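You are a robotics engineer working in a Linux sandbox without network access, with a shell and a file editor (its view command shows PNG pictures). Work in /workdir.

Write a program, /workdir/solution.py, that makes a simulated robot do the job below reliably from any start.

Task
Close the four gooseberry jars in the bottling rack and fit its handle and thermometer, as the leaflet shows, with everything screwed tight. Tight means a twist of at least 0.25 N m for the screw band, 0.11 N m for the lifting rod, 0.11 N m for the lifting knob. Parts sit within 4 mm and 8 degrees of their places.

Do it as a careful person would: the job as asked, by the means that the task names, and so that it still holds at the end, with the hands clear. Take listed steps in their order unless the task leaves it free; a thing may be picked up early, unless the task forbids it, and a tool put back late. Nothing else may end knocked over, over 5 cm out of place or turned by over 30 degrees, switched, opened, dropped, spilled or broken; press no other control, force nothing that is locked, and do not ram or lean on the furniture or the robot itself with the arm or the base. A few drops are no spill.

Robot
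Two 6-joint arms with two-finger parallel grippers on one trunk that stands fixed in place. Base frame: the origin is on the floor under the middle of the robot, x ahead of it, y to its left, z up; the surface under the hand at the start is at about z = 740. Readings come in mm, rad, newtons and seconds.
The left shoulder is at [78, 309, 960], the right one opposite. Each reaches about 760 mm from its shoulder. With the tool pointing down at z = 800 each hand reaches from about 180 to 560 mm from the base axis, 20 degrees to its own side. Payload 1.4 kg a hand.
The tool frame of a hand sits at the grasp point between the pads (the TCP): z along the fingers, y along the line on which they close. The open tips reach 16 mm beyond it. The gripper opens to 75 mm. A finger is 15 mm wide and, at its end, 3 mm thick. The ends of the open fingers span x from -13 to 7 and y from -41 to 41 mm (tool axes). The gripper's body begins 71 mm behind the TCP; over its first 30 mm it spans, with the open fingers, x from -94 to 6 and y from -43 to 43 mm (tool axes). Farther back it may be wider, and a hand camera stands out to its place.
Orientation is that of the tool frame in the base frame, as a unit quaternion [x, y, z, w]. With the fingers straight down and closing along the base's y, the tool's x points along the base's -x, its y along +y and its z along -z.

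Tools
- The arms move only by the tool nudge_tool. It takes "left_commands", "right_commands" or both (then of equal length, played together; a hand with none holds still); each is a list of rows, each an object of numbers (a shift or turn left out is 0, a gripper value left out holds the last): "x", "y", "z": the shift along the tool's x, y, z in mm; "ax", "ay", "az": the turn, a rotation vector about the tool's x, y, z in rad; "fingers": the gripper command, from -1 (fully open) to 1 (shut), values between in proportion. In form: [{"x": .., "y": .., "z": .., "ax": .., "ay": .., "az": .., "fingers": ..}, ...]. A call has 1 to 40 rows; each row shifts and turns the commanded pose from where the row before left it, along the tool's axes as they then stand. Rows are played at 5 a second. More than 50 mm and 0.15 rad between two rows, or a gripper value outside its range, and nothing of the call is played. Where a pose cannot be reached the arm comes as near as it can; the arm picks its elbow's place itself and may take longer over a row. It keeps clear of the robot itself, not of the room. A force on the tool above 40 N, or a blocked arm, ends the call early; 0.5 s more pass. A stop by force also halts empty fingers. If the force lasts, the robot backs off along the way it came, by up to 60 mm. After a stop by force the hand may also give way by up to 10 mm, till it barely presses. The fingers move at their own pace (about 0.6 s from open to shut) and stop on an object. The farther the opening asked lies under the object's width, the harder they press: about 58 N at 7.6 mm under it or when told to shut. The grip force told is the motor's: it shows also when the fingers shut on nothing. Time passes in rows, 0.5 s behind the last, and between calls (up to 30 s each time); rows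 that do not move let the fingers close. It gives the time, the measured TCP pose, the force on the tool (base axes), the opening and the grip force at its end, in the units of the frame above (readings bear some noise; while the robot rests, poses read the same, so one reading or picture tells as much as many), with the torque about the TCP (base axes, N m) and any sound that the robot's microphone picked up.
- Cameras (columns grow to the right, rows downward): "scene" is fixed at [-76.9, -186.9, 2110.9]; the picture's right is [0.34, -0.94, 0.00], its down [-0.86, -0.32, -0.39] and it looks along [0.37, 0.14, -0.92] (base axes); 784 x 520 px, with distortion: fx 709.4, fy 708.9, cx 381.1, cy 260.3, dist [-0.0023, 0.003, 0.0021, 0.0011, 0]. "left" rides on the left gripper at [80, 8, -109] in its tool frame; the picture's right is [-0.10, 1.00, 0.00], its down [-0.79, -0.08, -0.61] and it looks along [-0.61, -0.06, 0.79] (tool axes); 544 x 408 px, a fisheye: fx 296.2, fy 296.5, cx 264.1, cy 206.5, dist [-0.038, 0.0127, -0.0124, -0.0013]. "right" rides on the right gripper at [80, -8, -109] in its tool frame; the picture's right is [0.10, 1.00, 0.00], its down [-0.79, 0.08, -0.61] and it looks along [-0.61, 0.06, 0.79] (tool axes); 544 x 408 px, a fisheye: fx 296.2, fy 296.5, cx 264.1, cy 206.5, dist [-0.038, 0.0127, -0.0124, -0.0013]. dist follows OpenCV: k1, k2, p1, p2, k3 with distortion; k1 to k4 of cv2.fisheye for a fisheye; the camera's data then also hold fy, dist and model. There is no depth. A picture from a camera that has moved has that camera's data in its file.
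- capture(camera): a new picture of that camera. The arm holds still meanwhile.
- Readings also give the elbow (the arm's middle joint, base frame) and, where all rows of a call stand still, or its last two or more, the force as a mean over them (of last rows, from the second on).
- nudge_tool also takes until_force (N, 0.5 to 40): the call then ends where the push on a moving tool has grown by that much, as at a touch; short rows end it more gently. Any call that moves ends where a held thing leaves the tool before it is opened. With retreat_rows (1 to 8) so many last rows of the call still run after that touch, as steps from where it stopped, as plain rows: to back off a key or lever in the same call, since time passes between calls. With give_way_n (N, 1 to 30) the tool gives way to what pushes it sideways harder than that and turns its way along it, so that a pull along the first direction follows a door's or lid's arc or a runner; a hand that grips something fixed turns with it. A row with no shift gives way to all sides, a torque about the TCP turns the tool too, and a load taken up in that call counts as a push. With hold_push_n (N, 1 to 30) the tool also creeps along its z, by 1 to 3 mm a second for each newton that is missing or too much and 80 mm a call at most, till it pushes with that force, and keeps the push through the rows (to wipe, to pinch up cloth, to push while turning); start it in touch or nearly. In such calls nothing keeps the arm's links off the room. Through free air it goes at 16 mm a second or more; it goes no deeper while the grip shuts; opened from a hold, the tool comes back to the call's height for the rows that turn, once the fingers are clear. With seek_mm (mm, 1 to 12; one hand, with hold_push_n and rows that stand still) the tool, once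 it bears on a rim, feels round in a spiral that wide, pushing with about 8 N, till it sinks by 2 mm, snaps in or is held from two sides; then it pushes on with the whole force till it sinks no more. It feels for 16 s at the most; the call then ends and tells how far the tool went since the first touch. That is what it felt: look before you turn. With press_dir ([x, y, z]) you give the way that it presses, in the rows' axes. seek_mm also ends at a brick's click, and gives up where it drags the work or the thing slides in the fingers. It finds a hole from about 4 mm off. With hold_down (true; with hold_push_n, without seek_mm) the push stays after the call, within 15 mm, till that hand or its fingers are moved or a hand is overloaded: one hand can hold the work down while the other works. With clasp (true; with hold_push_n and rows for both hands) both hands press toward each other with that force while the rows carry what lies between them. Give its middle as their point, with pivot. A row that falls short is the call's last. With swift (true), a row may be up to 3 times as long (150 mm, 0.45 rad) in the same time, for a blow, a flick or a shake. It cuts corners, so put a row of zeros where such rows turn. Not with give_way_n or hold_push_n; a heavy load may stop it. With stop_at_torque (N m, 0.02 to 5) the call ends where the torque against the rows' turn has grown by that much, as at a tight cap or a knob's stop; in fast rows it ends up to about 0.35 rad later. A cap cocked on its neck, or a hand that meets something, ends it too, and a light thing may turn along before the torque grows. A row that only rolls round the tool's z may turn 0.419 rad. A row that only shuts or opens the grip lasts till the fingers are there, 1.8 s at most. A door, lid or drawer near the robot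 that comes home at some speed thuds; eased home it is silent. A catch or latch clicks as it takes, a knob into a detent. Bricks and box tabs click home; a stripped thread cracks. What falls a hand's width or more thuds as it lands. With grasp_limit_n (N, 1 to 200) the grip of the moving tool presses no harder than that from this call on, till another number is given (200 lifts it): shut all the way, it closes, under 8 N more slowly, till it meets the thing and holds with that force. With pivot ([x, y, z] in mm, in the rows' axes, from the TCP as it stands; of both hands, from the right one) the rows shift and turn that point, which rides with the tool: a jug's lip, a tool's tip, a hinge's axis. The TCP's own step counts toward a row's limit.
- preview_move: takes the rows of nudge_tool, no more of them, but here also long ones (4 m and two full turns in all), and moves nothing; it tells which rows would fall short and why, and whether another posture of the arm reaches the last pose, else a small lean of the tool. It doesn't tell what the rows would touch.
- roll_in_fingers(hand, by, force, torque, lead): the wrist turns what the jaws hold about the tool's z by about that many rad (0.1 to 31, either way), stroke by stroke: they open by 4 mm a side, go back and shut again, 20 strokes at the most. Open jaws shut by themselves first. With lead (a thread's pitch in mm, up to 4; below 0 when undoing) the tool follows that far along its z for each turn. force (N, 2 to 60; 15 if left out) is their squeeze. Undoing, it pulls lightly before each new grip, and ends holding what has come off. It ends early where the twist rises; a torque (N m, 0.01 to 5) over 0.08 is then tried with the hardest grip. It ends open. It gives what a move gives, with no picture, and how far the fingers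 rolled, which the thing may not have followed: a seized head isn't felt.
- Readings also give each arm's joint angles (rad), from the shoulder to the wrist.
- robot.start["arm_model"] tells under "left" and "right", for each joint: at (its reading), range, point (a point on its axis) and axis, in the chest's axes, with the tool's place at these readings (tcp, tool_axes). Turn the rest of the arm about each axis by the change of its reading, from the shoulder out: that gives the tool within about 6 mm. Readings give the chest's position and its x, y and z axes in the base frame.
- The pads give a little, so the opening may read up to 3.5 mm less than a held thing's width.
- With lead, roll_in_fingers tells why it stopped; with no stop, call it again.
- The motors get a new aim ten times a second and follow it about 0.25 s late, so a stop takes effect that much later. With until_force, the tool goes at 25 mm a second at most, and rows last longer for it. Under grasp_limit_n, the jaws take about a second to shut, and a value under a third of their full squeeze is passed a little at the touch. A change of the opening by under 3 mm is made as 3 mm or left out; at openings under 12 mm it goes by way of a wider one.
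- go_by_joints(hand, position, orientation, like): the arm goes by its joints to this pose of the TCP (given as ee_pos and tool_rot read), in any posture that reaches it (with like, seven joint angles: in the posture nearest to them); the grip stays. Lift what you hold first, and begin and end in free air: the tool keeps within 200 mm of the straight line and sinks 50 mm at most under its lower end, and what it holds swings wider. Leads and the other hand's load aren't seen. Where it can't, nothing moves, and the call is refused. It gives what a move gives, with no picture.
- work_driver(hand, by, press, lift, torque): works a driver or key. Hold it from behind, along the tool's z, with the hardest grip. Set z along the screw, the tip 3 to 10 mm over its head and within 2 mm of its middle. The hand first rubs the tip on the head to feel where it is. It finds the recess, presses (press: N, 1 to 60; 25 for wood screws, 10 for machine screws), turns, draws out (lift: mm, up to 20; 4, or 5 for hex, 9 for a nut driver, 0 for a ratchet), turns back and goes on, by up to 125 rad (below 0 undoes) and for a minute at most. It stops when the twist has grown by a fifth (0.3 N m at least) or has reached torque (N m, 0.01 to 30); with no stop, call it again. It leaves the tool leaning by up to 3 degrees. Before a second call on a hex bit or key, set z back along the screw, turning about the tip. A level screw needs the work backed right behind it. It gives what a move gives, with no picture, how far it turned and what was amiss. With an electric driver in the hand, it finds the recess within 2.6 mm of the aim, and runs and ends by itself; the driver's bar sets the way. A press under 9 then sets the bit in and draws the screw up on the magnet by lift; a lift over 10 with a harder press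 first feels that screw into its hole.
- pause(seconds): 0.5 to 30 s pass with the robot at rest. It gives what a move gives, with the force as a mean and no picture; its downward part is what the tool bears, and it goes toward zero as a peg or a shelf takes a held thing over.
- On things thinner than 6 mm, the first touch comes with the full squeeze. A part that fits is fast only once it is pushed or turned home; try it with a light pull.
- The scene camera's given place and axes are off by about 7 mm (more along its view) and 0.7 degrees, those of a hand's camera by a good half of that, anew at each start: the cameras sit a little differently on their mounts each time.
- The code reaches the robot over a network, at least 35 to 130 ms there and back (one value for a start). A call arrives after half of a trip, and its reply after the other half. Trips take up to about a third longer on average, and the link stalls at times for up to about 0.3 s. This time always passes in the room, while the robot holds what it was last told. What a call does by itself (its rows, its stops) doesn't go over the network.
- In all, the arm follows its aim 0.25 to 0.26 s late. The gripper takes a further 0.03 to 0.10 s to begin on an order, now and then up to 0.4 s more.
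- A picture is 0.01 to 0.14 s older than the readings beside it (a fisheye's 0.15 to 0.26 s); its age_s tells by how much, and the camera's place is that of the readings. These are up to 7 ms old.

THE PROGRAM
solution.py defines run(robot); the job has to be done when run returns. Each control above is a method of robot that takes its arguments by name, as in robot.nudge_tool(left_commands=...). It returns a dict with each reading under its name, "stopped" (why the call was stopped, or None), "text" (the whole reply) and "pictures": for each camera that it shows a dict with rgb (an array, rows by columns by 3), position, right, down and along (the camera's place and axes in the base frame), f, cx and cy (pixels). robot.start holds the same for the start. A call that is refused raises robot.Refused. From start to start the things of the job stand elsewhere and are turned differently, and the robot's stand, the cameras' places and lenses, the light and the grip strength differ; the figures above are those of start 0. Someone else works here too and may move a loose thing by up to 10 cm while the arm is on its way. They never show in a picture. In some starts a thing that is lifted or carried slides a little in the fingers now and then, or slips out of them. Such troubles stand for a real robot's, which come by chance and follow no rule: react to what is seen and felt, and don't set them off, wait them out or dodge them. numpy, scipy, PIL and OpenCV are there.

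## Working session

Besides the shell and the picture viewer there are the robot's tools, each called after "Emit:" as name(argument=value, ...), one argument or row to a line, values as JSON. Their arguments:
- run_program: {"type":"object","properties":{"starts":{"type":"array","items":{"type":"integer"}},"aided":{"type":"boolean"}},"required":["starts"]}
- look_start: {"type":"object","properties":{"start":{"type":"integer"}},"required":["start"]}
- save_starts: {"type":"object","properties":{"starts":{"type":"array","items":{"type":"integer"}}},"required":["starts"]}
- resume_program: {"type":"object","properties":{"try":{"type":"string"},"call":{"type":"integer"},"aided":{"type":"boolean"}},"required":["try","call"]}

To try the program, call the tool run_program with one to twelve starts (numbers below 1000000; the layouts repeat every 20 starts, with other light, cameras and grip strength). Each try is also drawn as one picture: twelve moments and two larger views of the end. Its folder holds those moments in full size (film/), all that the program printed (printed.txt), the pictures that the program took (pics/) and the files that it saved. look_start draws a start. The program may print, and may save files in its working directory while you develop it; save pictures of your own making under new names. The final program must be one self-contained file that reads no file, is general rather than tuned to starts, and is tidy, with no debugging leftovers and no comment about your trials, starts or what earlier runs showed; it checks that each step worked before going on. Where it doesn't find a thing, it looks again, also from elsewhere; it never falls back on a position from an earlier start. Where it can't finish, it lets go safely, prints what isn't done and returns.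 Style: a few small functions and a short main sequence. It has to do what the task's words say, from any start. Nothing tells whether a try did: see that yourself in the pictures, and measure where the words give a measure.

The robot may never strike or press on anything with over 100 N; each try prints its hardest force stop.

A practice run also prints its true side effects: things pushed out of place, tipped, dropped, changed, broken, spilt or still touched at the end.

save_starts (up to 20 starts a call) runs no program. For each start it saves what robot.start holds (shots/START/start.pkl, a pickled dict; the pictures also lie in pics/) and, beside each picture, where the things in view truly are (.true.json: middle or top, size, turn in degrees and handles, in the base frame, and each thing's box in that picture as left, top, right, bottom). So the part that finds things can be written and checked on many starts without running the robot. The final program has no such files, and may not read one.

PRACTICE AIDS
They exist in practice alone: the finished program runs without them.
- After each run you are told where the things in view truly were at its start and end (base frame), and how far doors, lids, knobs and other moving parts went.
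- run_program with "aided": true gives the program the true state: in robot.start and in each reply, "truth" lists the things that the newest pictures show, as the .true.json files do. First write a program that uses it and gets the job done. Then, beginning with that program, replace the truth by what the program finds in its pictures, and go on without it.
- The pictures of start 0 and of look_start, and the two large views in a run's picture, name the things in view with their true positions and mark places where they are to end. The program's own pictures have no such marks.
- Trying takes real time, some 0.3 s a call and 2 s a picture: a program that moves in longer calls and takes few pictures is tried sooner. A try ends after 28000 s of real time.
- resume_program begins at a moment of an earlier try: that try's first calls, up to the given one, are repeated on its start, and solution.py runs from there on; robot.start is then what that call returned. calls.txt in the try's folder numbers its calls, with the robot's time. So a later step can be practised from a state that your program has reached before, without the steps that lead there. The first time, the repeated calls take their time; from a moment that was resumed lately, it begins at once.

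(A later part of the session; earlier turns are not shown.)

```bash
cd /workdir; cut -c1-330 runs/038_start8/trace.txt | head -230
```

```text
  66   139 rack [431.2 -98.5] 0.7 cpu 37 rin(359,86,1) rin(508,85,0) rin(284,85,0) rin(434,85,0) lid(435,160,1) lid(453,244,1) lid(359,160,1) lid(441,317,0) ban(520,-381,3) ban(360,-382,2) ban(440,-382,4) ban(293,-462,3) jar(469,-477,0) jar(584,-275,10) jar(274,-168,2) jar(384,-283,2) the(509,235,1) rod(359,235,0) kno(342,353,2)
  66   139 == jar cpu 37
  70   174 inspect jar r [ 385.6 -282.1  749.6] lean 2.4 yaw -6 moved [ 0.   1.  -0.1] score 0.18 truth[384.0, -282.0, 786.0]750.0 y-96.0 t0
  72   178   refine [-0.   0.3  0.6][ 0.3 -0.4 -0.2] score 0.16 share 0.32 truth[384.0, -282.0, 786.0]750.0 y-96.0 t0
  76   183   at r pitch 0 [-0.6 -0.3 -0.3][-0.   0.   0.2] F [-0.3 -0.4  0.4]
  80   187   load w 51.8 pad [ 0.6  0.2 13.6] [0.1 0.2 4.1][ 0.3  9.4 -0. ] shares [23 23 25 19 23 32]
  82   190   load w 51.8 pad [ 0.3  0.2 13.6] [-0.2  0.  -0. ][ 0.2 -0.7 -0. ] shares [31 31 29 23 18 21]
  82   190   rack [-1.3  1.   1.1][0.  0.  0.3] share 0.99 count 94
  82   190   aim [ 479.1 -145.1  748. ] [-1.   1.2  1.1] share 0.96
  86   195    press 13 from [-0.3 -0.3 23.6] to [-0.6 -0.3 12. ] F [ 0.5  0.  -0.7] w 51.8
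  87   196    press -2 from [-0.6 -0.3 12. ] to [-0.3 -0.6 -2.5] F [ 0.7  0.5 -1.2] w 51.8
  91   200   refine [-0.6  1.   0.8][ 0.9  0.1 -0. ] score 0.23 share 0.40 truth[480.0, -144.0, 784.0]748.0 y-29.0 t0
  91   200 == jar cpu 39
  95   206 inspect jar r [ 271.7 -169.   743.4] lean 1.1 yaw -26 moved [-1.5 -1.1  2.6] score 0.21 truth[274.0, -167.0, 776.0]740.0 y7.0 t0
  97   208   refine [-0.3  0.   0.3][0.  0.3 0.1] score 0.17 share 0.41 truth[274.0, -167.0, 776.0]740.0 y7.0 t0
 101   213   at r pitch 10 [ 0.4 -0.3  0. ][ 0.  -0.3  0.1] F [-0.6  0.   0.4]
 105   217   load w 52.5 pad [-0.4 -0.1 10. ] [-1.1 -0.1 -0.3][-0.4 -0.4  0.1] shares [29 29 21 26 21 20]
 107   220   load w 52.5 pad [-1.2 -0.2 10.4] [-0.7 -0.1  0.4][-0.1 -0.3  0. ] shares [44 44 28 23 23 22]
 107   220   rack [-1.   0.3  0.6][0. 0. 0.] share 0.98 count 55
 107   220   aim [477.9 -50.6 748. ] [-1.   0.3  0.7] share 0.98
 111   225    press 13 from [-0.5  0.4 24.8] to [-1.1 -1.1 12.7] F [-0.5 -0.3 -1.5] w 52.5
 112   227    press -2 from [-1.1 -1.1 12.7] to [-0.7 -0.8  1.4] F [-0.3  0.2  0.8] w 52.2
 116   230   refine [0.2 1.  0.4][1.1 0.  0.1] score 0.19 share 0.26 truth[478.0, -51.0, 784.0]748.0 y32.0 t0
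 116   230 == jar cpu 41
 120   238 inspect jar r [ 466.9 -478.2  741.7] lean 1.3 yaw -12 moved [-1.5 -0.3  1.5] score 0.20 truth[468.0, -476.0, 776.0]740.0 y79.0 t0
 122   242   refine [ 0.2  0.  -0.1][-0.3  0.  -0.1] score 0.22 share 0.39 truth[468.0, -476.0, 776.0]740.0 y79.0 t0
 129   250   at r pitch 0 [-0.2 -1.1 -0.1][ 0.1 -0.2  0.1] F [-0.3  0.  -0.3]
 133   254   load w 51.8 pad [ 1.4 -0.3 11. ] [ 0.2 -0.3  0.1][-0.2  0.4  0. ] shares [38 38 27 20 26 20]
 135   257   load w 51.8 pad [ 1.6 -0.3 11. ] [ 0.2 -0.  -0. ][ 0.   0.1 -0. ] shares [34 34 31 20 20 20]
 135   257   rack [0.2 0.1 0.9][0. 0. 0.] share 0.96 count 66
 135   257   aim [ 384.6 -146.3  748. ] [0.3 0.1 0.9] share 0.94
 139   262    press 13 from [ 0.5  0.4 23.1] to [-0.   0.1 12.8] F [-0.2  0.1 -2.2] w 51.8
 140   264    press -2 from [-0.   0.1 12.8] to [-0.9 -0.4  1.4] F [-2.1 -0.6  2.3] w 51.8
 144   268   refine [ 0.6 -0.   1.2][ 0.1 -0.1 -0. ] score 0.21 share 0.37 truth[385.0, -146.0, 784.0]748.0 y91.0 t0
 144   268 == jar cpu 42
 148   274 inspect jar r [ 578.9 -274.1  743.6] lean 9.7 yaw -26 moved [-0.1  0.2 -0.4] score 0.14 truth[586.0, -275.0, 781.0]737.0 y-118.0 t12
 150   278   refine [ 0.4 -0.1 -0.2][-0.6 -0.4 -0. ] score 0.07 share 0.32 truth[586.0, -275.0, 781.0]737.0 y-118.0 t12
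 157   286   at r pitch 25 [0.4 0.5 0.2][ 0. -0. -0.] F [ 4.6 -0.1 -0.3]
 161   289   load w 52.2 pad [-0.2  0.2 10.3] [-0.4  0.2 -0.5][ 0.4 -1.  -0.2] shares [22 22 25 18 22 22]
 163   294   load w 52.2 pad [-0.1  0.3 10.2] [ 0.   0.1 -0.1][ 0.1  0.9 -0. ] shares [24 24 25 16 14 24]
 163   294   rack [-0.9  1.3  0.3][0.  0.  0.1] share 0.81 count 36
 163   294   aim [383.4 -51.8 748. ] [-0.9  1.3  0.3] share 0.81
 167   300    press 13 from [-1.1 -1.1 22.8] to [ 0.4  0.2 11.4] F [ 0.   0.7 -1.8] w 52.2
 168   301    press -2 from [ 0.4  0.2 11.4] to [0.3 0.2 3.9] F [-1.1 -1.4  3.4] w 52.2
 172   305   refine [-1.4 -1.   2.4][0.4 0.6 0.3] score 0.15 share 0.40 truth[384.0, -53.0, 784.0]748.0 y-31.0 t0
 172   305 == ring cpu 44
 176   313 inspect ring r [282.3  84.2 766.1] lean 1.2 yaw -0 moved [-1.8 -1.2  4.4] score 0.40 truth[285.0, 85.0, 764.0]762.0 y-90.0 t0
 178   318   refine [-0.1 -0.1  0. ][ 0.2  0.3 -0. ] score 0.42 share 0.94 truth[285.0, 85.0, 764.0]762.0 y-90.0 t0
 185   325   at r pitch 10 [ 0.  -1.2 -1.6][-0.2 -0.1 -0. ] F [-0.5 -0.9 -0.7]
 194   338 inspect ring r [319.7  43.2 754.7] lean 0.7 yaw 0 moved [1.5 1.1 4.8] score 0.51 truth[323.0, 44.0, 752.0]750.0 y-88.0 t0
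 196   343   refine [-0.1 -0.1 -0.3][-0.4  0.7  0. ] score 0.40 share 0.83 truth[323.0, 44.0, 752.0]750.0 y-88.0 t0
 204   351   at r pitch 5 [-0.3 -1.9 -0.9][-0.   0.2  0.2] F [1.9 2.2 2.5]
 208   356   load w 5.5 pad [  1.2 -19.2  14.1] [-0.7  0.1  0.1][ 0.1 -0.6 -0. ] shares [92 92 60 18 71 72]
 210   360   load w 5.5 pad [  1.  -19.2  14.4] [-0.2 -0.1  0.2][ 0.  -0.4 -0. ] shares [92 92 85 57 36 61]
 210   360   rack [ 0.4 -0.9  0.3][-0.  0.  0.] share 0.99 count 55
 210   360   aim [ 479.1 -145.1  818. ] [ 0.7 -0.   0.1] share 0.39
 214   365    press -2 from [-0.  -0.8  5. ] to [-0.2 -0.9  0.8] F [-0.3  0.4  1.6] w 5.5
 218   369   refine [0.5 0.5 0.9][ 2.   1.1 -0. ] score 0.53 share 0.86 truth[481.0, -145.0, 821.0]817.0 y-168.0 t3
 218   369 == ring cpu 49
 223   382 inspect ring l [359.7  83.9 762.1] lean 0.9 yaw -0 moved [ 0.4 -1.6  1.8] score 0.44 truth[360.0, 85.0, 764.0]762.0 y-90.0 t0
 225   387   refine [0.  0.  0.2][ 0.2  0.8 -0. ] score 0.47 share 0.88 truth[360.0, 85.0, 764.0]762.0 y-90.0 t0
 229   391   at l pitch 10 [0.  0.4 0.6][0.2 0.1 0.1] F [0.3 1.1 0.8]
 238   404 >>> Trying again: the ring is not where it was.
 242   410 inspect ring l [433.9  84.7 762.9] lean 0.2 yaw 0 moved [-0.1 -0.7  0.4] score 0.48 truth[435.0, 85.0, 764.0]762.0 y-90.0 t0
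 244   412   refine [-0.1 -0.   0.3][-0.4  0.1  0. ] score 0.42 share 0.67 truth[435.0, 85.0, 764.0]762.0 y-90.0 t0
 248   416   at l pitch 10 [ 0.3 -0.2  0.1][-0.  -0.2 -0. ] F [-0.5 -0.2 -0.2]
 258   437 >>> Trying again: the ring is not where it was.
 263   452 inspect ring l [509.2  87.  764.3] lean 1.3 yaw 0 moved [0.8 1.5 1.9] score 0.43 truth[510.0, 85.0, 764.0]762.0 y-90.0 t0
 265   455   refine [-0. -0. -0.][-0.  -0.1  0. ] score 0.09 share 0.51 truth[510.0, 85.0, 764.0]762.0 y-90.0 t0
 271   462   at l pitch 15 [-0.4  0.1 -1.4][-0.  -0.1  0. ] F [-1.1 -0.6  0. ]
 280   474 >>> Trying again: the ring is not where it was.
 317   521 >>> Trying again: the ring is not where it was.
 322   534 >>> Trying again: the ring is not where it was.
 322   534 FAILED a ring could not be fitted
 322   534 == ring cpu 62
 327   547 inspect ring l [586.   26.4 740. ] lean 1.0 yaw 0 moved [-1.2  1.9  2.3] score 0.51 truth[589.0, 24.0, 742.0]740.0 y94.0 t0
 329   549   refine [-0.1  0.  -0.1][0.5 0.2 0. ] score 0.39 share 0.59 truth[589.0, 24.0, 742.0]740.0 y94.0 t0
 336   557   at l pitch 30 [1.  0.1 0.1][ 0.1 -0.1  0.1] F [-2.5  1.2 -0.1]
 340   562   load w 3.3 pad [  6.2 -19.4  16.8] [ 0.7 -0.1  2.5][ 0.2 -1.5 -0.1] shares [45 45 25 37 93 24]
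 342   565   load w 3.3 pad [  6.1 -19.4  16.9] [-0.2 -0.   0.2][ 0.  -0.2 -0. ] shares [95 95 38 14 34 56]
 342   565   rack [ 0.8 -0.4 -0.1][0.  0.  0.1] share 0.92 count 33
 342   565   aim [ 384.6 -146.3  818. ] [ 0.3 -0.7  0.2] share 0.41
 346   570    press -2 from [0.2 0.1 4.8] to [ 0.1  0.2 -1.5] F [-0.1 -1.  -0.3] w 3.3
 350   574   refine [-0.7  0.5 -0.7][-0.1  0.1 -0. ] score 0.58 share 0.90 truth[385.0, -146.0, 820.0]818.0 y54.0 t0
 350   574 == ring cpu 64
 387   624 >>> Trying again: the ring is not where it was.
 391   632 >>> Trying again: the ring is not where it was.
 429   682 >>> Trying again: the ring is not where it was.
 433   689 >>> Trying again: the ring is not where it was.
 471   739 >>> Trying again: the ring is not where it was.
 475   746 >>> Trying again: the ring is not where it was.
 512   791    ! right None [] ["right hand out of reach, approached as far as the arm can: row 6 (row 6: the arm would meet the robot's body; short by 1.0 mm and 0.052 rad)"] [ 214.1 -301.3  805.1]
 512   791 >>> Trying again: the right hand was stopped on its way.
 515   795    ! right None [] ["right hand out of reach, approached as far as the arm can: row 7 (row 7: the arm would meet the robot's body; short by 1.0 mm and 0.122 rad)"] [ 216.5 -303.1  804.9]
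 515   795 >>> Trying again: the right hand was stopped on its way.
 515   795 FAILED a ring could not be fitted
 515   795 == lid cpu 80
 516   798    ! right None [] ["right hand out of reach, approached as far as the arm can: row 1 (row 1: the arm would meet the robot's body; short by 26.0 mm and 0.017 rad)"] [ 216.5 -303.2  804.8]
 516   798 >>> Trying again: the right hand was stopped on its way.
 517   799    ! right None [] ["right hand out of reach, approached as far as the arm can: row 1 (row 1: the arm would meet the robot's body; short by 26.0 mm and 0.017 rad)"] [ 216.6 -303.2  804.9]
 517   799 >>> Trying again: the right hand was stopped on its way.
 518   800    ! right None [] ["right hand out of reach, approached as far as the arm can: row 1 (row 1: the arm would meet the robot's body; short by 27.0 mm and 0.017 rad)"] [ 216.6 -303.2  804.9]
 518   800 >>> Trying again: the right hand was stopped on its way.
 519   802    ! right None [] ["right hand out of reach, approached as far as the arm can: row 1 (row 1: the arm would meet the robot's body; short by 26.0 mm and 0.017 rad)"] [ 216.6 -303.2  804.9]
 519   802 >>> Trying again: the right hand was stopped on its way.
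 520   803    ! right None [] ["right hand out of reach, approached as far as the arm can: row 1 (row 1: the arm would meet the robot's body; short by 25.0 mm and 0.017 rad)"] [ 216.7 -303.2  804.9]
 520   803 >>> Trying again: the right hand was stopped on its way.
 521   804    ! right None [] ["right hand out of reach, approached as far as the arm can: row 1 (row 1: the arm would meet the robot's body; short by 26.0 mm and 0.017 rad)"] [ 216.7 -303.2  804.9]
 521   804 >>> Trying again: the right hand was stopped on its way.
 522   805    ! right None [] ["right hand out of reach, approached as far as the arm can: row 1 (row 1: the arm would meet the robot's body; short by 26.0 mm and 0.017 rad)"] [ 216.8 -303.2  804.9]
 522   805 >>> Trying again: the right hand was stopped on its way.
 523   807    ! right None [] ["right hand out of reach, approached as far as the arm can: row 1 (row 1: the arm would meet the robot's body; short by 25.0 mm and 0.017 rad)"] [ 216.8 -303.2  804.9]
 523   807 >>> Trying again: the right hand was stopped on its way.
 523   807 FAILED a lid could not be fitted
 523   807 == lid cpu 86
 528   818 inspect lid l [434.8 160.7 749.6] lean 1.1 yaw 0 moved [0.1 0.7 3.5] score 0.28 truth[435.0, 161.0, 761.0]750.0 y-89.0 t0
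 530   821   refine [0.  0.1 0.1][-0.6 -0.6  0. ] score 0.27 share 0.58 truth[435.0, 161.0, 761.0]750.0 y-89.0 t0
 534   826   at l pitch 20 [-0.1  0.4  0. ][ 0.1 -0.1  0.1] F [ 0.2 -0.5  1.9]
 538   830   load w 22.9 pad [-0.4  0.1 10.9] [-0.9  0.1  0.1][-0.1  0.8  0. ] shares [56 56 56 36 24 19]
 540   833   load w 22.9 pad [-0.5  0.1 11.1] [-0.1  0.   0.1][-0.1 -1.   0.1] shares [64 64 63 39 34 25]
 540   833   rack [-0.3  0.9 -0.7][ 0.   0.  -0.2] share 1.00 count 31
 540   833   aim [477.9 -50.6 813. ] [-0.7  0.3 -0.1] share 0.42
 544   838    press -2 from [-0.8 -0.4 12.1] to [ 0.2 -1.2 -0.7] F [ 0.  -0.8  1.6] w 22.9
 548   841   refine [-0.5  1.3 -0.9][ 0.1 -0.  -0. ] score 0.31 share 0.58 truth[479.0, -50.0, 824.0]813.0 y-112.0 t0
 548   841 == lid cpu 89
 552   851 inspect lid l [440.4 316.5 740.5] lean 1.5 yaw 0 moved [ 0.1 -0.7  3.3] score 0.35 truth[441.0, 316.0, 751.0]740.0 y85.0 t0
 554   855   refine [ 0.1  0.1 -0.1][-0.3  0.3  0. ] score 0.32 share 0.57 truth[441.0, 316.0, 751.0]740.0 y85.0 t0
 558   859   at l pitch 20 [-0.4 -0.1  0.8][-0.   0.2 -0.1] F [-0.2  0.1  0.2]
 562   863   load w 23.7 pad [ 0.1  0.1 11. ] [-0.6  0.1  0.2][ 0. -1. -0.] shares [68 68 51 36 28 19]
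 564   869   load w 23.7 pad [-0.2  0.2 11.3] [-0.3  0.1  0.4][ 0.  -0.4 -0. ] shares [64 64 53 38 34 22]
 564   869   rack [ 1.6 -0.3 -0.2][-0.   0.   0.1] share 0.96 count 30
 564   869   aim [ 384.6 -146.3  813. ] [0. 0. 0.] share 0.24
 568   874    press -2 from [-1.3  1.7  8.8] to [1.1 0.7 2.2] F [-3.   3.1 -0.2] w 23.7
 572   877   refine [ 0.8 -0.4  0.8][-0.4  0.3 -0. ] score 0.28 share 0.55 truth[386.0, -147.0, 824.0]813.0 y34.0 t0
 572   877 == lid cpu 91
 576   886 inspect lid l [360.3 160.8 748.9] lean 6.0 yaw -1 moved [ 0.   0.4 -0.5] score 0.13 truth[360.0, 161.0, 761.0]750.0 y-90.0 t0
 578   889   refine [-0.4  0.2  2.5][-0.5 -0.  -0. ] score 0.26 share 0.45 truth[360.0, 161.0, 761.0]750.0 y-90.0 t0
 582   893   at l pitch 10 [-0.2  0.5  0.1][-0.1 -0.1  0.2] F [-0.5  0.   0.8]
 586   897   load w 23.3 pad [-1.6  0.  12.9] [-1.3  0.   2.7][ 0.  -3.2 -0. ] shares [37 37 37 39 50 21]
 588   900   load w 23.3 pad [-1.8 -0.1 13. ] [-0.1 -0.1  0.1][ 0.   0.6 -0. ] shares [30 30 28 25 12 33]
 588   900   rack [-0.3 -0.8 -0.4][0. 0. 0.] share 0.98 count 44
 588   900   aim [383.4 -51.8 813. ] [-0.3 -1.2  0.1] share 0.32
 592   905    press -2 from [ 0.4  0.4 10.7] to [ 0.7  0.1 -0.4] F [ 2.6 -2.5  1.5] w 23.3
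 596   909   refine [ 1.3 -1.4  1. ][ 1.5  0.4 -0. ] score 0.22 share 0.53 truth[384.0, -53.0, 824.0]813.0 y-104.0 t0
 596   909 == band cpu 94
 601   921 inspect band r [ 439.5 -382.1  749.7] lean 1.9 yaw -0 moved [-0.3  0.1  0.7] score 0.40 
 603   924   refine [ 0.  -0.1 -0.2][ 0.4 -0.4 -0. ] score 0.39 share 0.69 
 607   928   at r pitch 5 [ 1.  -0.4  0.8][ 0.1 -0.1 -0. ] F [-0.1  1.   0.3]
 611   932   load w 49.6 pad [ 1.5 -0.2  9.3] [ 0.5 -0.2 -0.9][ 0.1 -1.  -0. ] shares [54 54 45 30 49 24]
 613   935   load w 49.6 pad [ 2.8 -0.3 15.4] [ 1.3 -0.1  6.1][-0.   0.6  0. ] shares [14 14 24 30 55 43]
 613   935   rack [-0.6 -0.   0.4][0.  0.  0.1] share 0.98 count 57
 613   935   aim [ 479.1 -145.1  812. ] [0. 0. 0.] share 0.29
 617   940    press 5 from [ 0.4 -0.5 14.8] to [ 0.6 -0.1  9.1] F [ 0.  -0.5  0. ] w 49.6
 621   944    press 5 from [ 2.3  0.5 19.5] to [-0.3  0.5  7. ] F [0.4 0.3 0.5] w 49.6
 622   946    press -2 from [-0.3  0.5  7. ] to [-0.4  0.4  2. ] F [3.8 1.4 2.4] w 49.6
 626   949   refine [-0.8  0.6  0.8][-0.4  0.2 -0. ] score 0.45 share 0.82 
 626   949   stroke r pitch 0 n 25
 659  1015   strokes 180:-1.6/0.09 180:-1.7/0.07 180:-1.4/0.33 8S:-0.3/0.05 0S:-0.1/0.00
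 660  1015   refine [0.6 0.  0.7][-2.   0.2 -0. ] score 0.47 share 0.79 
 660  1015 == band cpu 97
 664  1024 inspect band r [ 520.1 -381.3  748.9] lean 0.7 yaw -0 moved [ 0.1 -0.2 -0.2] score 0.43 
 666  1027   refine [-0.1  0.  -0.2][-0.1 -0.4 -0. ] score 0.14 share 0.58 
 673  1034   at r pitch 10 [-4.4  1.6 -4.3][0.1 0.6 0.2] F [ 6.1 -1.1 -1.6]
 677  1038   load w 49.6 pad [-4.8 -0.1  7. ] [ 0.5 -0.1 -0.5][ 0.  -0.5 -0. ] shares [54 54 50 33 60 38]
 679  1042   load w 49.6 pad [-4.2 -0.2  6.4] [ 0.6 -0.1 -0.6][ 0.1  0.1 -0. ] shares [60 60 49 35 57 27]
 679  1042   rack [-0.4  0.2 -0.2][0.  0.  0.2] share 1.00 count 26
 679  1042   aim [477.9 -50.6 812. ] [-0.2 -0.5 -0. ] share 0.36
 683  1047    press 5 from [-0.7 -0.2 16.4] to [0.6 0.2 7.5] F [ 1.3  1.  -0.8] w 49.6
 684  1049    press -2 from [0.6 0.2 7.5] to [0.5 0.1 0.6] F [2.3 1.3 3.3] w 49.6
 688  1052   refine [ 0.2 -0.7  0.9][ 0.3  0.9 -0. ] score 0.49 share 0.77 
 688  1052   stroke r pitch 15 n 20
 726  1127   strokes 142:-1.4/0.03 142:-1.8/0.11 142:-0.7/0.03 142:-0.6/0.08 45S:-1.3/-0.06 8S:-0.2/0.01
 727  1127   refine [-1.6 -1.   0.8][ 0.   0.6 -0. ] score 0.44 share 0.68 
 727  1127 == band cpu 101
 731  1136 inspect band r [ 360.  -383.2  750.7] lean 1.4 yaw -1 moved [-0.1 -0.6  3.6] score 0.43 truth[360.0, -381.0, 760.0]750.0 y-90.0 t0
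 733  1139   refine [-0.2 -0.1  0.1][ 0.7  0.3 -0. ] score 0.40 share 0.68 truth[360.0, -381.0, 760.0]750.0 y-90.0 t0
 737  1143   at r pitch 0 [-1.2 -0.7 -0.2][ 0.1 -0.  -0.1] F [-0.3 -0.1  0.1]
 741  1147   load w 50.0 pad [ 0.3 -0.3  9.8] [ 0.4 -0.3 -0.6][-0.  -0.4 -0. ] shares [65 65 45 28 52 34]
 743  1150   load w 50.0 pad [ 0.5 -0.4  9.4] [ 0.2 -0.1 -0.4][-0. -0. -0.] shares [68 68 48 35 57 35]
 743  1150   rack [ 0.6 -0.6  0.3][-0.  0.  0.] share 1.00 count 41
 743  1150   aim [ 384.6 -146.3  812. ] [0.  0.4 0. ] share 0.32
 747  1156    press 5 from [ 1.4  1.3 18. ] to [-0.9 -0.4  4.9] F [ 0.  -0.4  0.9] w 50.0
 748  1157    press -2 from [-0.9 -0.4  4.9] to [-0.2 -0.5  1.5] F [ 0.4 -0.5  3.7] w 50.0
 752  1160   refine [-0.4 -0.2  2. ][-0.5  3.5 -0. ] score 0.45 share 0.75 truth[385.0, -146.0, 823.0]812.0 y-51.0 t0
 752  1160   stroke r pitch 5 n 25
 784  1226   strokes 180:-1.6/0.07 180:-1.5/0.04 180:-1.3/0.06 15S:-0.2/0.05 15S:-0.3/0.01
 785  1226   refine [ 0.1 -0.5  0.4][-2.  -0.2 -0. ] score 0.43 share 0.63 truth[386.0, -147.0, 817.0]806.0 y118.0 t0
 785  1226 == band cpu 104
 789  1235 inspect band r [ 292.7 -462.9  743.1] lean 1.1 yaw 0 moved [-0.3 -0.3  4.8] score 0.48 truth[294.0, -461.0, 750.0]740.0 y43.0 t0
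 791  1237   refine [0.  0.1 0.1][ 0.1 -0.3  0. ] score 0.41 share 0.57 truth[294.0, -461.0, 750.0]740.0 y43.0 t0
 796  1242   at r pitch 0 [-0.9 -0.6 -0.7][ 0.3  0.1 -0.3] F [-0.8 -0.3 -0.1]
 800  1246   load w 50.0 pad [ 2.9 -0.3 10.9] [ 0.  -0.3 -0.1][ 0.1 -0.3 -0. ] shares [70 70 42 37 61 30]
 802  1251   load w 50.0 pad [ 2.9 -0.3 10.9] [-0.  -0.1  0.1][-0.  -0.2  0. ] shares [62 62 41 44 59 31]
 802  1251   rack [0.1 0.2 0. ][0.  0.  0.2] share 0.93 count 28
 802  1251   aim [383.4 -51.8 812. ] [ 0.1 -0.8 -0. ] share 0.30
 806  1256    press 5 from [ 0.8  1.8 18. ] to [-0.1  0.3  5.3] F [0.  0.9 0.1] w 50.0
 807  1258    press -2 from [-0.1  0.3  5.3] to [1.4 0.9 1.5] F [0.4 1.  1.1] w 50.0
 811  1261   refine [ 0.5 -0.6  2.2][-0.4 -0.7 -0. ] score 0.38 share 0.51 truth[385.0, -52.0, 823.0]812.0 y109.0 t0
 811  1261   stroke r pitch 5 n 24
 842  1329   strokes 172:-1.2/0.09 172:-0.9/0.06 172:-1.0/0.10 98S:-1.2/0.00 8S:-0.9/0.01
 843  1329   refine [ 0.6 -1.  -0.3][ 0.3 -2.2 -0. ] score 0.41 share 0.65 truth[385.0, -53.0, 816.0]806.0 y-139.0 t0
 843  1329 == thermometer cpu 106
 848  1341 inspect thermometer l [507.3 238.1 748. ] lean 0.6 yaw 0 moved [-1.2  1.9 -0.8] score 0.19 truth[510.0, 236.0, 821.0]750.0 y-90.0 t0
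 850  1344   refine [-0.1 -0.   0.6][-0.1 -0.   0. ] score 0.18 share 0.42 truth[510.0, 236.0, 821.0]750.0 y-90.0 t0
 855  1350   at l pitch 40 [ 0.1 -0.5 -0.7][ 0.1 -0.  -0.1] F [ 0.6 -0.6  0.4]
 859  1354   load w 15.9 pad [-0.6  0.2  9.5] [-0.8  0.2 -0.6][-0.2  9.5  0.2] shares [43 43 55 41 50 40]
 861  1358   load w 15.9 pad [-0.8  0.1  9.4] [-0.2 -0.2 -0.1][-0.   0.6  0.1] shares [46 46 50 39 40 33]
 861  1358   rack [0. 0. 0.][0. 0. 0.] share 0.00 count 0
 863  1363   load w 15.9 pad [-0.9  0.2  9.5] [-0.   0.1  0.1][-0.  -0.3  0. ] shares [50 50 43 52 51 52]
 865  1366   load w 15.9 pad [-1.2 -0.   9.3] [-0.4 -0.2 -0.2][-0.   0.1  0. ] shares [50 50 52 47 44 43]
 865  1366   RACK found [ 0.3 -0.7  0.1][-0.   0.  -0.1] [np.float64(0.72), np.float64(0.73), np.float64(0.36), np.float64(0.35)]
 867  1371   load w 15.9 pad [-1.2 -0.1  9.4] [ 0.  -0.1  0.1][ 0.   0.1 -0. ] shares [46 46 51 36 42 35]
 867  1371   aim [506.9 -98.3 748.1] [0. 0. 0.] share 0.00
 871  1375    press 35 from [-1.3  0.3 42.1] to [-0.4 -0.2 35.2] F [-0.5  1.2  0.2] w 15.9
 872  1378    press -2 from [-0.4 -0.2 35.2] to [-0.1 -0.1 -2.3] F [ 0.  -0.4  0.2] w 15.9
 876  1382   refine [-0.1 -0.2 -0.4][ 1.  -0.1  0. ] score -0.08 share 0.14 
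 876  1382 >>> Trying again: the thermometer does not sit right.
 881  1394 >>> Trying again: the thermometer is not where it was.
 919  1441 >>> Trying again: the thermometer is not where it was.
 957  1489 >>> Trying again: the thermometer is not where it was.
 995  1535 >>> Trying again: the thermometer is not where it was.
1028  1571 >>> Trying again: no thermometer is to be seen.
1066  1616 >>> Trying again: the thermometer is not where it was.
1100  1655 >>> Trying again: no thermometer is to be seen.
1100  1655 FAILED a thermometer could not be fitted
1100  1655 == rod cpu 120
1105  1664 inspect rod l [360.3 235.7 750.5] lean 0.1 yaw 0 moved [1.1 0.3 0.7] score 0.33 
1107  1667   refine [ 0.2  0.1 -0.8][0. 0. 0.] score 0.37 share 0.67 
1112  1673   at l pitch 25 [-0.9  0.1 -1.1][0.1 0.2 0. ] F [1.4 0.  0.4]
1116  1677   load w 18.9 pad [-1.6  0.  10.1] [-1.4  0.  -0.2][-0.1 -0.3  0. ] shares [63 63 43 43 55 32]
```

```bash
cd /workdir; cut -c1-430 runs/038_start8/trace.txt | tail -n +231; echo -----; cut -c1-250 runs/038_start9/trace.txt | head -90
```

```text
1118  1681   load w 18.9 pad [-2.   0.1  9.8] [-0.4  0.1 -0.3][-0.1  0.5  0. ] shares [70 70 44 48 58 38]
1118  1681   rack [-0.4  2.  -0.4][0.  0.  0.2] share 0.84 count 32
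1118  1681   aim [431.6 -99.2 767.1] [-0.4  1.9 -0.4] share 0.85
1122  1686    press -2 from [0.2 0.4 7.1] to [ 1.5 -1.   1.6] F [-0.4 -0.6 -0.3] w 18.9
1126  1690   refine [-0.1  1.8 -0.9][1.2 1.3 0. ] score 0.27 share 0.66 
1126  1690   stroke r pitch 0 n 25
1200  1884   strokes 180:-0.0/0.07 180:-0.2/0.04 180:-0.4/0.07 180:-0.4/0.05 180:-0.2/0.06 180:-0.1/0.08 180:-0.5/0.02 180:-0.1/0.03 180:-0.6/0.04 180:-0.4/0.01 180:-0.5/0.04 180:-0.4/0.21 8S:-0.0/-0.16 8S:-0.0/-0.20
1201  1884   refine [-0.6  0.7 -0.1][-1.2 -0.   0. ] score 0.28 share 0.63 
1201  1884 == knob cpu 124
1206  1896 inspect knob l [342.4 353.4 742.3] lean 2.0 yaw -0 moved [0.7 0.  3.5] score 0.36 
1208  1900   refine [ 0.  -0.1  0.1][-0.6 -0.5 -0. ] score 0.42 share 0.54 
1212  1904   at l pitch 25 [-1.1 -0.6  0.3][-0.   0.4 -0. ] F [0.  0.3 0.6]
1216  1908   load w 36.6 pad [ 1.5  0.  14. ] [0.1 0.  2.9][ 0.2  4.  -0.1] shares [42 42 41 30 30 57]
1218  1913   load w 36.6 pad [ 1.4  0.1 13.9] [-0.1  0.1 -0.2][ 0.2 -1.  -0.1] shares [58 58 24 29 16 34]
1218  1913   rack [-0.9  2.5 -0.4][0.  0.  0.2] share 0.63 count 17
1218  1913   aim [431.6 -99.2 874.1] [ 0.4  1.7 -0. ] share 0.68
1222  1917    press -2 from [ 0.2 -0.8  7.6] to [ 0.  -0.5  6. ] F [-0.2 -0.8  1.9] w 36.6
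1226  1922    press -2 from [ 0.7 -0.5 12.3] to [ 0.8 -0.9  3.1] F [ 1.3 -1.   4.6] w 36.6
1230  1926    press -2 from [0.1 0.5 9.1] to [ 2.1 -1.5  4.9] F [-3.7  3.6  1.8] w 36.6
1234  1930    press -2 from [ 1.6  0.5 11.4] to [1.2 0.4 7.8] F [ 1.2 -1.2  3.3] w 36.6
1238  1935    press -2 from [ 0.2 -0.5  8.1] to [ 0.4 -0.3  6.8] F [-0.6  0.7  2.7] w 36.6
1242  1939    press -2 from [-0.2  0.9 10.3] to [ 0.6 -0.   7.8] F [ 1.1 -0.1  1.9] w 36.6
1246  1944    press -2 from [-1.2  0.3 10.4] to [-0.1 -0.9  4.3] F [ 0.6 -1.   1. ] w 37.0
1250  1948    press -2 from [ 1.1 -0.1 11.4] to [ 0.6 -0.6  6.9] F [-3.9  4.4  0.7] w 36.6
1254  1952    press -2 from [-0.8  0.2  8.9] to [ 0.6 -1.   6. ] F [-0.4 -0.4  0.5] w 36.6
1258  1957    press -2 from [ 0.1  0.2 10. ] to [ 0.5 -0.2  7.9] F [ 1.1 -2.   3.8] w 36.6
1262  1961    press -2 from [ 0.8  0.6 12.4] to [ 1.5 -0.8  3.5] F [-3.6  4.1  2.3] w 36.6
1263  1962 >>> Trying again: the knob does not go in.
1265  1966   load w 36.6 pad [ 1.9  0.1 14. ] [0.5 0.  0.1][-0.1 10.1  0.1] shares [26 26 46 23  6 15]
1268  1969    press -4 from [ 0.1 -0.2  7.7] to [ 0.6 -0.9 -2.4] F [-0.2 -0.6  0.5] w 36.6
1269  1970    press -8 from [ 0.6 -0.9 -2.4] to [ 0.1 -0.2 -6.9] F [-0.1 -0.2  0.4] w 36.6
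1270  1972    press -13 from [ 0.1 -0.2 -6.9] to [  0.6  -1.  -10.3] F [-0.2 -0.7  2.3] w 36.6
1278  1988 inspect knob r [286.8 -76.7 743.6] lean 1.2 yaw -0 moved [-2.8  0.9  3.8] score 0.38 
1280  1992   refine [ 0.1  0.2 -0.2][-0.  -0.3 -0. ] score 0.34 share 0.55 
1284  1996   at r pitch 10 [0.2 0.2 0.1][-0.4  0.1 -0. ] F [ 0.3 -0.3  0.2]
1288  2000   load w 36.6 pad [ 0.6 -0.2  9.4] [-0.3 -0.2 -0.2][-0.3 -0.   0. ] shares [53 53 27 17 12 15]
1290  2003   load w 36.6 pad [ 0.6 -0.2  9.3] [ 0.  -0.1 -0.1][-0.2  0.4  0. ] shares [66 66 41 33 19 31]
1290  2003   rack [-1.1  0.2 -0.1][0. 0. 0.] share 0.87 count 49
1290  2003   aim [431.6 -99.2 874.1] [0.2 0.3 0. ] share 0.65
1294  2008    press -2 from [ 0.5  0.4 10.6] to [0.4 0.3 8.8] F [0.6 1.2 6.4] w 36.6
1298  2012    press -2 from [ 1.   0.2 12.2] to [ 0.5 -0.5  4.9] F [0.6 0.6 6. ] w 36.6
1302  2017    press -2 from [-0.1  0.  11.7] to [1.1 0.5 8.5] F [2.2 1.5 6.3] w 36.6
1306  2021    press -2 from [ 1.1  1.  12.9] to [-0.1  0.5  5.4] F [0.8 0.2 3.6] w 36.6
1310  2025    press -2 from [ 0.2 -0.2 11.2] to [ 0.7 -0.2  6.9] F [-2.  -2.4  3. ] w 36.6
1314  2030    press -2 from [ 0.4  0.8 11.2] to [0.3 0.8 8.7] F [ 1.4 -0.1  6.7] w 36.6
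1318  2034    press -2 from [ 0.6  0.6 11.6] to [2.5 1.6 7.6] F [2.5 2.4 7.1] w 36.6
1322  2038    press -2 from [ 1.7  0.6 11.7] to [ 0.9 -0.4  8.6] F [-0.8 -0.7  4. ] w 36.6
1326  2043    press -2 from [ 0.6  0.6 11.8] to [0.8 0.6 8. ] F [1.7 0.6 3.8] w 36.6
1330  2047    press -2 from [ 0.5  0.4 12.2] to [0.9 0.5 9. ] F [0.4 1.3 5.1] w 36.6
1334  2052    press -2 from [-0.2 -0.3 10. ] to [-0.4  0.4  5.1] F [1.3 0.6 5.1] w 36.6
1335  2052 >>> Trying again: the knob does not go in.
1337  2056   load w 36.6 pad [ 1.1 -0.3  9.5] [ 0.4 -0.1  0.2][ 0.1  9.  -0. ] shares [48 48 72 31 19 59]
1339  2058    ! right None [] ["right hand out of reach, approached as far as the arm can: row 1 (row 1: the arm would meet the robot's body; short by 4.0 mm and 0.0 rad)"] [ 270.9 -239.1  793.7]
1340  2059    ! right None [] ["right hand out of reach, approached as far as the arm can: row 1 (row 1: the arm would meet the robot's body; short by 4.0 mm and 0.0 rad)"] [ 270.5 -239.2  793.4]
1340  2059    press -4 from [ 1.3  0.7 15.9] to [ 0.9  0.6 15.6] F [ 0.1 -1.1  0.7] w 36.6
1347  2068 >>> Trying again: the knob is not where it was.
1385  2119 inspect knob r [ 289.6 -235.5  752.8] lean 68.9 yaw -16 moved [ 1.3 -0.1  2.9] score 0.33 
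1387  2123   refine [-0.1  0.  -0.1][ 0.1  0.1 -0.4] score 0.06 share 0.50 
1394  2130   at r pitch 60 [-0.7  1.5  4.2][-0.1  0.5  0.5] F [-5.5  7.3 14.2]
1395  2131    ! right stopped in row 1 (right hand): the force on the tool passed its limit at 40 N (the readings are from after the stop); the commanded pose is now the measured one [] [] [ 291.6 -213.6  771.8]
1398  2134 >>> Trying again: the fingers did not get the knob.
1402  2140 inspect knob r [ 289.7 -234.9  753.1] lean 66.8 yaw -15 moved [0.2 0.3 1. ] score 0.39 
1404  2145   refine [ 0. -0.  0.][ 0.  -0.   0.1] score 0.03 share 0.53 
1411  2152   at r pitch 60 [-0.1  0.3  2.8][-0.4  0.4  0.4] F [-3.4  2.5 12.8]
1415  2156   load w 36.6 pad [3.8 0.  9.1] [ 0.2  0.  -0.3][-0.1  3.9  0.2] shares [46 46 41 15 49 25]
1417  2161   load w 36.6 pad [ 3.7 -0.2  9. ] [-0.1 -0.2 -0.1][ 0.1  0.3 -0.1] shares [41 41 39 20 30 30]
1417  2161   rack [0. 0. 0.][0. 0. 0.] share 0.00 count 0
1419  2165   load w 36.6 pad [ 4.  -0.1  9. ] [ 0.3  0.  -0.1][-0.   0.4  0.1] shares [49 49 28 18 29 22]
1421  2169   load w 36.6 pad [ 4.1 -0.   8.7] [ 0.   0.1 -0.3][-0.  -0.3  0. ] shares [43 43 27 14 32 27]
1421  2169   RACK found [-2.1  1.1 -0. ][ 0.  -0.   0.1] [np.float64(0.62), np.float64(0.6), np.float64(0.32), np.float64(0.44)]
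1423  2174   load w 36.6 pad [ 4.1 -0.2  8.5] [ 0.  -0.2 -0.1][ 0.1  0.  -0.1] shares [48 48 39 28 34 38]
1423  2174   aim [429.5 -98.1 874. ] [ 1.  -0.2  0.4] share 0.40
1427  2178    press -2 from [ 1.3 -1.6  7.6] to [5.2 1.5 6.7] F [-3.  -1.5  2.9] w 36.6
1431  2183    press -2 from [ 0.2  0.2 10.4] to [2.1 0.8 5.2] F [-1. -1.  2.] w 36.6
1435  2187    press -2 from [-0.3  0.2 10. ] to [3.1 2.6 6.1] F [0.  0.9 1.3] w 36.6
1439  2192    press -2 from [ 1.1 -0.8 10.6] to [ 0.7 -0.   3.3] F [-4.1 -2.9  4.7] w 36.6
1443  2196    press -2 from [ 0.7  1.4 10.8] to [3.4 3.2 6.3] F [-0.4 -0.6  1.8] w 36.6
1447  2200    press -2 from [ 1.  -0.6 10.7] to [2.9 0.2 3.5] F [-0.4  0.9  1.5] w 36.6
1451  2205    press -2 from [-0.2  0.8 10.3] to [3.5 3.  6. ] F [0.2 0.1 2.1] w 36.6
1455  2209    press -2 from [ 0.5 -0.3  8.8] to [1.7 0.4 3.1] F [-1.3 -0.6  2.9] w 36.6
1459  2214    press -2 from [ 0.3  0.8 11.4] to [3.8 3.  5.8] F [-0.2 -0.7  2.1] w 36.6
1463  2218    press -2 from [-0.8 -0.3  8.4] to [4.5 2.9 6.2] F [-0.7 -0.2  2.6] w 36.6
1467  2222    press -2 from [ 0.7 -0.2 10. ] to [1.7 0.6 4.5] F [-2.5 -1.7  3.3] w 36.6
1468  2223 >>> Trying again: the knob does not go in.
1468  2223 FAILED the knob cannot be put down as it is held
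1468  2223 >>> All done.
1469  2227 end cpu 142
-----
  66   141 rack [438.3  57.7] -13.0 cpu 36 rin(409,234,2) rin(485,234,0) rin(333,234,0) rin(558,234,2) lid(543,479,1) lid(485,309,4) lid(409,309,7) lid(312,442,28) ban(488,-236,3) ban(409,-235,3) ban(569,-236,3) ban(313,-249,5) jar(497,-318,5) jar(62
  66   141 == jar cpu 36
  70   176 inspect jar r [ 496.4 -312.9  745.6] lean 7.5 yaw -28 moved [-0.7  1.6  2.3] score 0.21 truth[499.0, -314.0, 780.0]738.0 y121.0 t9
  72   179   refine [0.3 0.7 0. ][ 1.8  0.2 -0.4] score 0.16 share 0.41 truth[499.0, -314.0, 780.0]738.0 y121.0 t9
  77   185   at r pitch 10 [ 0.3 -0.1 -0.6][ 0.  -0.3 -0. ] F [-0.4  0.4  1. ]
  81   188   load w 51.8 pad [0.5 0.3 9.8] [-0.5  0.3 -0.3][ 0.2  0.2 -0. ] shares [38 38 26 19 22 19]
  83   194   load w 51.8 pad [0.3 0.3 9.6] [-0.2 -0.  -0.2][ 0.  -0.4  0. ] shares [33 33 29 20 23 21]
  83   194   rack [ 2.7 -0.5  0.8][ 0.   0.1 -0.1] share 0.93 count 86
  83   194   aim [473.7   1.1 748. ] [ 2.5 -0.4  0.6] share 0.89
  87   198    press 13 from [-2.1 -0.7 20.1] to [-1.5 -0.3 14.4] F [-0.7  1.2 -2.1] w 51.8
  88   200    press -2 from [-1.5 -0.3 14.4] to [-1.9 -0.9  1.7] F [ 0.2  0.6 -0.8] w 51.8
  92   203   refine [ 0.7 -0.2  1.5][ 2.4 -2.1  0.7] score 0.11 share 0.24 truth[476.0, 3.0, 784.0]748.0 y-163.0 t0
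  92   203 == jar cpu 37
  96   210 inspect jar r [ 493.  -106.1  750.1] lean 0.5 yaw -16 moved [0.3 1.8 1.1] score 0.19 truth[494.0, -106.0, 786.0]750.0 y134.0 t0
  98   213   refine [-0.  -0.3 -0. ][-0.3  1.2 -0. ] score 0.14 share 0.32 truth[494.0, -106.0, 786.0]750.0 y134.0 t0
 102   219   at r pitch 25 [ 0.6 -0.   0.3][ 0.2 -0.1  0.2] F [1.4 0.4 1.3]
 106   223   load w 51.8 pad [ 0.2  0.2 10. ] [0.4 0.2 0.1][ 0.6  1.5 -0.3] shares [36 36 23 20 22 23]
 108   226   load w 51.8 pad [ 0.   0.1 10.2] [-0.2 -0.1  0.1][-0.2 -0.2  0.1] shares [33 33 24 23 20 19]
 108   226   rack [2.7 2.1 0.5][ 0.   0.  -0.2] share 0.86 count 57
 108   226   aim [494.9  93.2 748. ] [2.7 1.8 0.6] share 0.88
 112   232    press 13 from [-2.6 -2.7 20.2] to [-0.8 -2.  13.7] F [ 0.1 -0.3 -1.8] w 51.8
 113   234    press -2 from [-0.8 -2.  13.7] to [-0.5 -1.7  1.1] F [ 0.7  0.3 -1.4] w 51.8
 117   237   refine [-0.2  1.   0.4][ 1.7 -0.3 -0.2] score 0.13 share 0.30 truth[497.0, 95.0, 784.0]748.0 y137.0 t0
 117   237 == jar cpu 39
 121   242 >>> Trying again: the jar is not where it was.
 125   248 inspect jar r [ 616.4 -152.6  745.5] lean 14.4 yaw 13 moved [ 4.2  0.5 -2. ] score 0.11 truth[624.0, -149.0, 782.0]737.0 y-136.0 t16
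 127   251   refine [0.3 0.1 0.1][-0.  -0.5  0. ] score 0.13 share 0.30 truth[624.0, -149.0, 782.0]737.0 y-136.0 t16
 132   258   at r pitch 40 [0.4 0.2 0.5][ 0.1 -0.2 -0.1] F [0.9 0.2 1. ]
 136   262   load w 52.1 pad [ 1.9  0.1 11.5] [2.4 0.1 2.9][ 0.2 13.9 -0.2] shares [22 22 23 17 21 28]
 138   266   load w 52.1 pad [ 1.9  0.1 11.7] [-0.  -0.1  0.1][-0.1 -0.3  0.1] shares [23 23 15 20 14 23]
 138   266   rack [2.5 2.1 0.8][-0.   0.  -0.1] share 0.97 count 77
 138   266   aim [381.6  22.3 748. ] [2.2 2.  1. ] share 0.96
 142   272    press 13 from [-3.2 -3.  19.5] to [-1.9 -3.4  9.6] F [ 0.6 -0.3 -1.3] w 52.1
 143   273    press -2 from [-1.9 -3.4  9.6] to [-0.7 -2.6  0.4] F [-2. -2.  3.] w 51.8
 147   277   refine [ 0.8  0.2 -0.6][-1.1  0.2 -0. ] score 0.02 share 0.24 truth[384.0, 24.0, 784.0]748.0 y-102.0 t0
 147   277 == jar cpu 41
 185   329 inspect jar l [618.7  32.2 738.9] lean 0.7 yaw -13 moved [-1.   0.3 -0.4] score 0.18 truth[621.0, 32.0, 776.0]740.0 y-102.0 t0
 188   341   refine [-0.6 -0.3  1. ][ 1.8 -0.5  0. ] score -0.04 share 0.18 truth[621.0, 32.0, 776.0]740.0 y-102.0 t0
 188   341 >>> Trying again: the jar has been moved.
 226   393 inspect jar l [616.9  30.  738.2] lean 0.8 yaw -15 moved [-1.9 -0.6 -1.8] score 0.20 truth[621.0, 32.0, 776.0]740.0 y-102.0 t0
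 229   405   refine [ 0.7 -0.2 -0.6][-1.6  0.6 -0.2] score 0.01 share 0.22 truth[621.0, 32.0, 776.0]740.0 y-102.0 t0
 235   412   at r pitch 40 [-0.   0.1  1.3][ 0.1 -0.3  0. ] F [-5.2 -2.6  0.2]
 239   416   load w 51.6 pad [ 6.3  0.  16.3] [2.  0.  2.4][-0.2  0.3  0.1] shares [18 18 19 20 22 21]
 241   420   load w 51.6 pad [ 8.9  0.  19.5] [ 2.6 -0.   3.2][-0.   9.2  0. ] shares [24 24 17 28 25 31]
 241   420   rack [1.9 0.6 0.2][ 0.   0.  -0.2] share 0.88 count 30
 241   420   aim [402.8 114.4 748. ] [2.  0.6 0.3] share 0.88
 245   426    press 13 from [-1.9 -2.5 21. ] to [-1.9 -3.1 19. ] F [-6.7 -8.1  8.4] w 51.6
 249   430    press 13 from [ 0.1 -1.6 23.8] to [-0.2 -1.9 19.9] F [-3.4 -4.9  6.3] w 51.6
 253   434    press 13 from [-3.   0.  25.7] to [ 1.5  4.8 22. ] F [ 0.1 -2.3  0.5] w 51.6
 257   439    press 13 from [-0.3 -1.2 24.6] to [ 2.6  2.8 21.4] F [-1.2 -2.   1.3] w 51.6
 261   443    press 13 from [ 0.5 -0.2 26.1] to [ 2.6  2.8 21.6] F [-0.1 -1.2  1.5] w 51.6
 265   448    press 13 from [-0.6 -0.9 26.2] to [-2.2 -2.7 10.8] F [ 0.2  1.1 -1.9] w 51.6
 266   449    press -2 from [-2.2 -2.7 10.8] to [-1.6 -1.9  6.3] F [-2.1 -3.5  4.7] w 51.6
 270   454    press 13 from [-2.1 -3.  21.7] to [ 3.8  4.2 22.2] F [-1.7 -1.1  1.5] w 51.6
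 274   459    press 13 from [-1.5 -1.4 24.2] to [-2.3 -2.  17.8] F [-2.9 -3.2  2.6] w 51.6
 278   463    press 13 from [-0.5 -0.7 26.8] to [ 3.3  3.2 22.1] F [-0.3 -2.3  1.2] w 51.6
 282   467    press 13 from [-0.9 -1.  23.8] to [ 1.7  2.2 21.1] F [-0.3  0.4  0.2] w 51.6
 286   472    press 13 from [-1.1 -0.  26.5] to [ 2.   2.9 21.6] F [-1.6 -0.8  1.1] w 51.6
 287   473 >>> Trying again: the jar does not go in.
 288   476    ! right None [] ["right hand out of reach, approached as far as the arm can: row 16 (row 16: the arm would meet the robot's body; short by 17.0 mm and 0.0 rad)"] [ 270.9 -124.9  855.2]
 288   476 FAILED the right hand was stopped on its way
 288   476 == ring cpu 53
 288   476 == ring cpu 53
 288   476 == ring cpu 53
 288   476 == lid cpu 53
 293   490 inspect lid l [484.6 308.2 748.2] lean 2.3 yaw -0 moved [-0.7 -0.   1.4] score 0.30 truth[485.0, 310.0, 761.0]750.0 y-90.0 t0
 295   493   refine [-0.2 -0.1  0.5][ 0.7 -0.7  0. ] score 0.30 share 0.51 truth[485.0, 310.0, 761.0]750.0 y-90.0 t0
 302   500   at l pitch 15 [ 0.  -0.3  1.5][-0.  -0.1  0.1] F [-0.3  0.1  3.9]
 306   504   load w 22.6 pad [ 3.6  0.5 16.5] [1.  0.5 4.2][-0.4 -0.7  0.1] shares [31 31 24 42 45 40]
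 308   508   load w 22.6 pad [ 3.4  0.6 16.8] [-0.1  0.1  0.3][-0.  -1.1  0. ] shares [63 63 50 35 34 42]
 308   508   rack [-0.2  1.9 -0.2][0.  0.  0.1] share 1.00 count 21
 308   508   aim [473.7   1.1 813. ] [0. 0. 0.] share 0.22
 312   512    press -2 from [ 0.4 -1.  13.2] to [ 1.  -0.5  0. ] F [ 0.4 -0.2 -0.7] w 22.6
 316   516   refine [-0.2  0.7 -0.4][0.2 0.6 0. ] score 0.27 share 0.74 truth[476.0, 3.0, 824.0]813.0 y-112.0 t0
 316   516 == lid cpu 57
 320   526 inspect lid l [542.5 476.6 739.2] lean 3.1 yaw -0 moved [ 0.1 -1.8 -1.2] score 0.29 truth[544.0, 481.0, 751.0]740.0 y104.0 t0
 322   529   refine [ 0.6  0.9 -1. ][-0.2  0.2  0. ] score 0.31 share 0.35 truth[544.0, 481.0, 751.0]740.0 y104.0 t0
 326   533   at l pitch 15 [0.4 0.8 0.7][ 0.1 -0.2 -0.1] F [-4.  -2.1  3.6]
 330   537   load w 23.5 pad [ 2.4  0.2 12.6] [-0.2  0.2  0.8][-0.1  0.   0. ] shares [51 51 54 38 23 25]
 332   543   load w 23.5 pad [ 2.   0.2 12.8] [-0.4  0.   0.2][-0.1 -1.5  0. ] shares [66 66 62 35 33 42]
 332   543   rack [-2.   1.2 -0.6][ 0.   0.  -0.1] share 0.91 count 42
 332   543   aim [494.9  93.2 813. ] [-0.1  0.8 -0.1] share 0.39
 336   548    press -2 from [ 0.4  0.3 11.2] to [ 1.9 -0.3 -0.4] F [-0.5  0.2  0.9] w 23.5
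 340   551   refine [ 0.6  1.2 -0.6][0.5 0.1 0. ] score 0.28 share 0.61 truth[497.0, 96.0, 824.0]813.0 y53.0 t0
 340   551 == lid cpu 59
 344   560 inspect lid l [408.4 308.8 749.1] lean 2.3 yaw -0 moved [-0.3 -0.5 -1.1] score 0.25 truth[410.0, 310.0, 761.0]750.0 y-90.0 t0
 346   564   refine [-0.1 -0.2  0.2][ 0.7 -0.2 -0. ] score 0.26 share 0.46 truth[410.0, 310.0, 761.0]750.0 y-90.0 t0
 351   569   at l pitch 5 [-0.8  0.1  1. ][ 0.1  0.4 -0.1] F [-0.3 -0.9  1.6]
 355   573   load w 24.0 pad [ 1.1  0.3 11.9] [-0.1  0.3 -0. ][-0.2 -3.1  0. ] shares [43 43 41 29 36 31]
 357   578   load w 24.0 pad [ 0.4  0.6 11.3] [-0.7  0.3 -0.6][ 0.   0.6 -0. ] shares [58 58 46 28 20 51]
```

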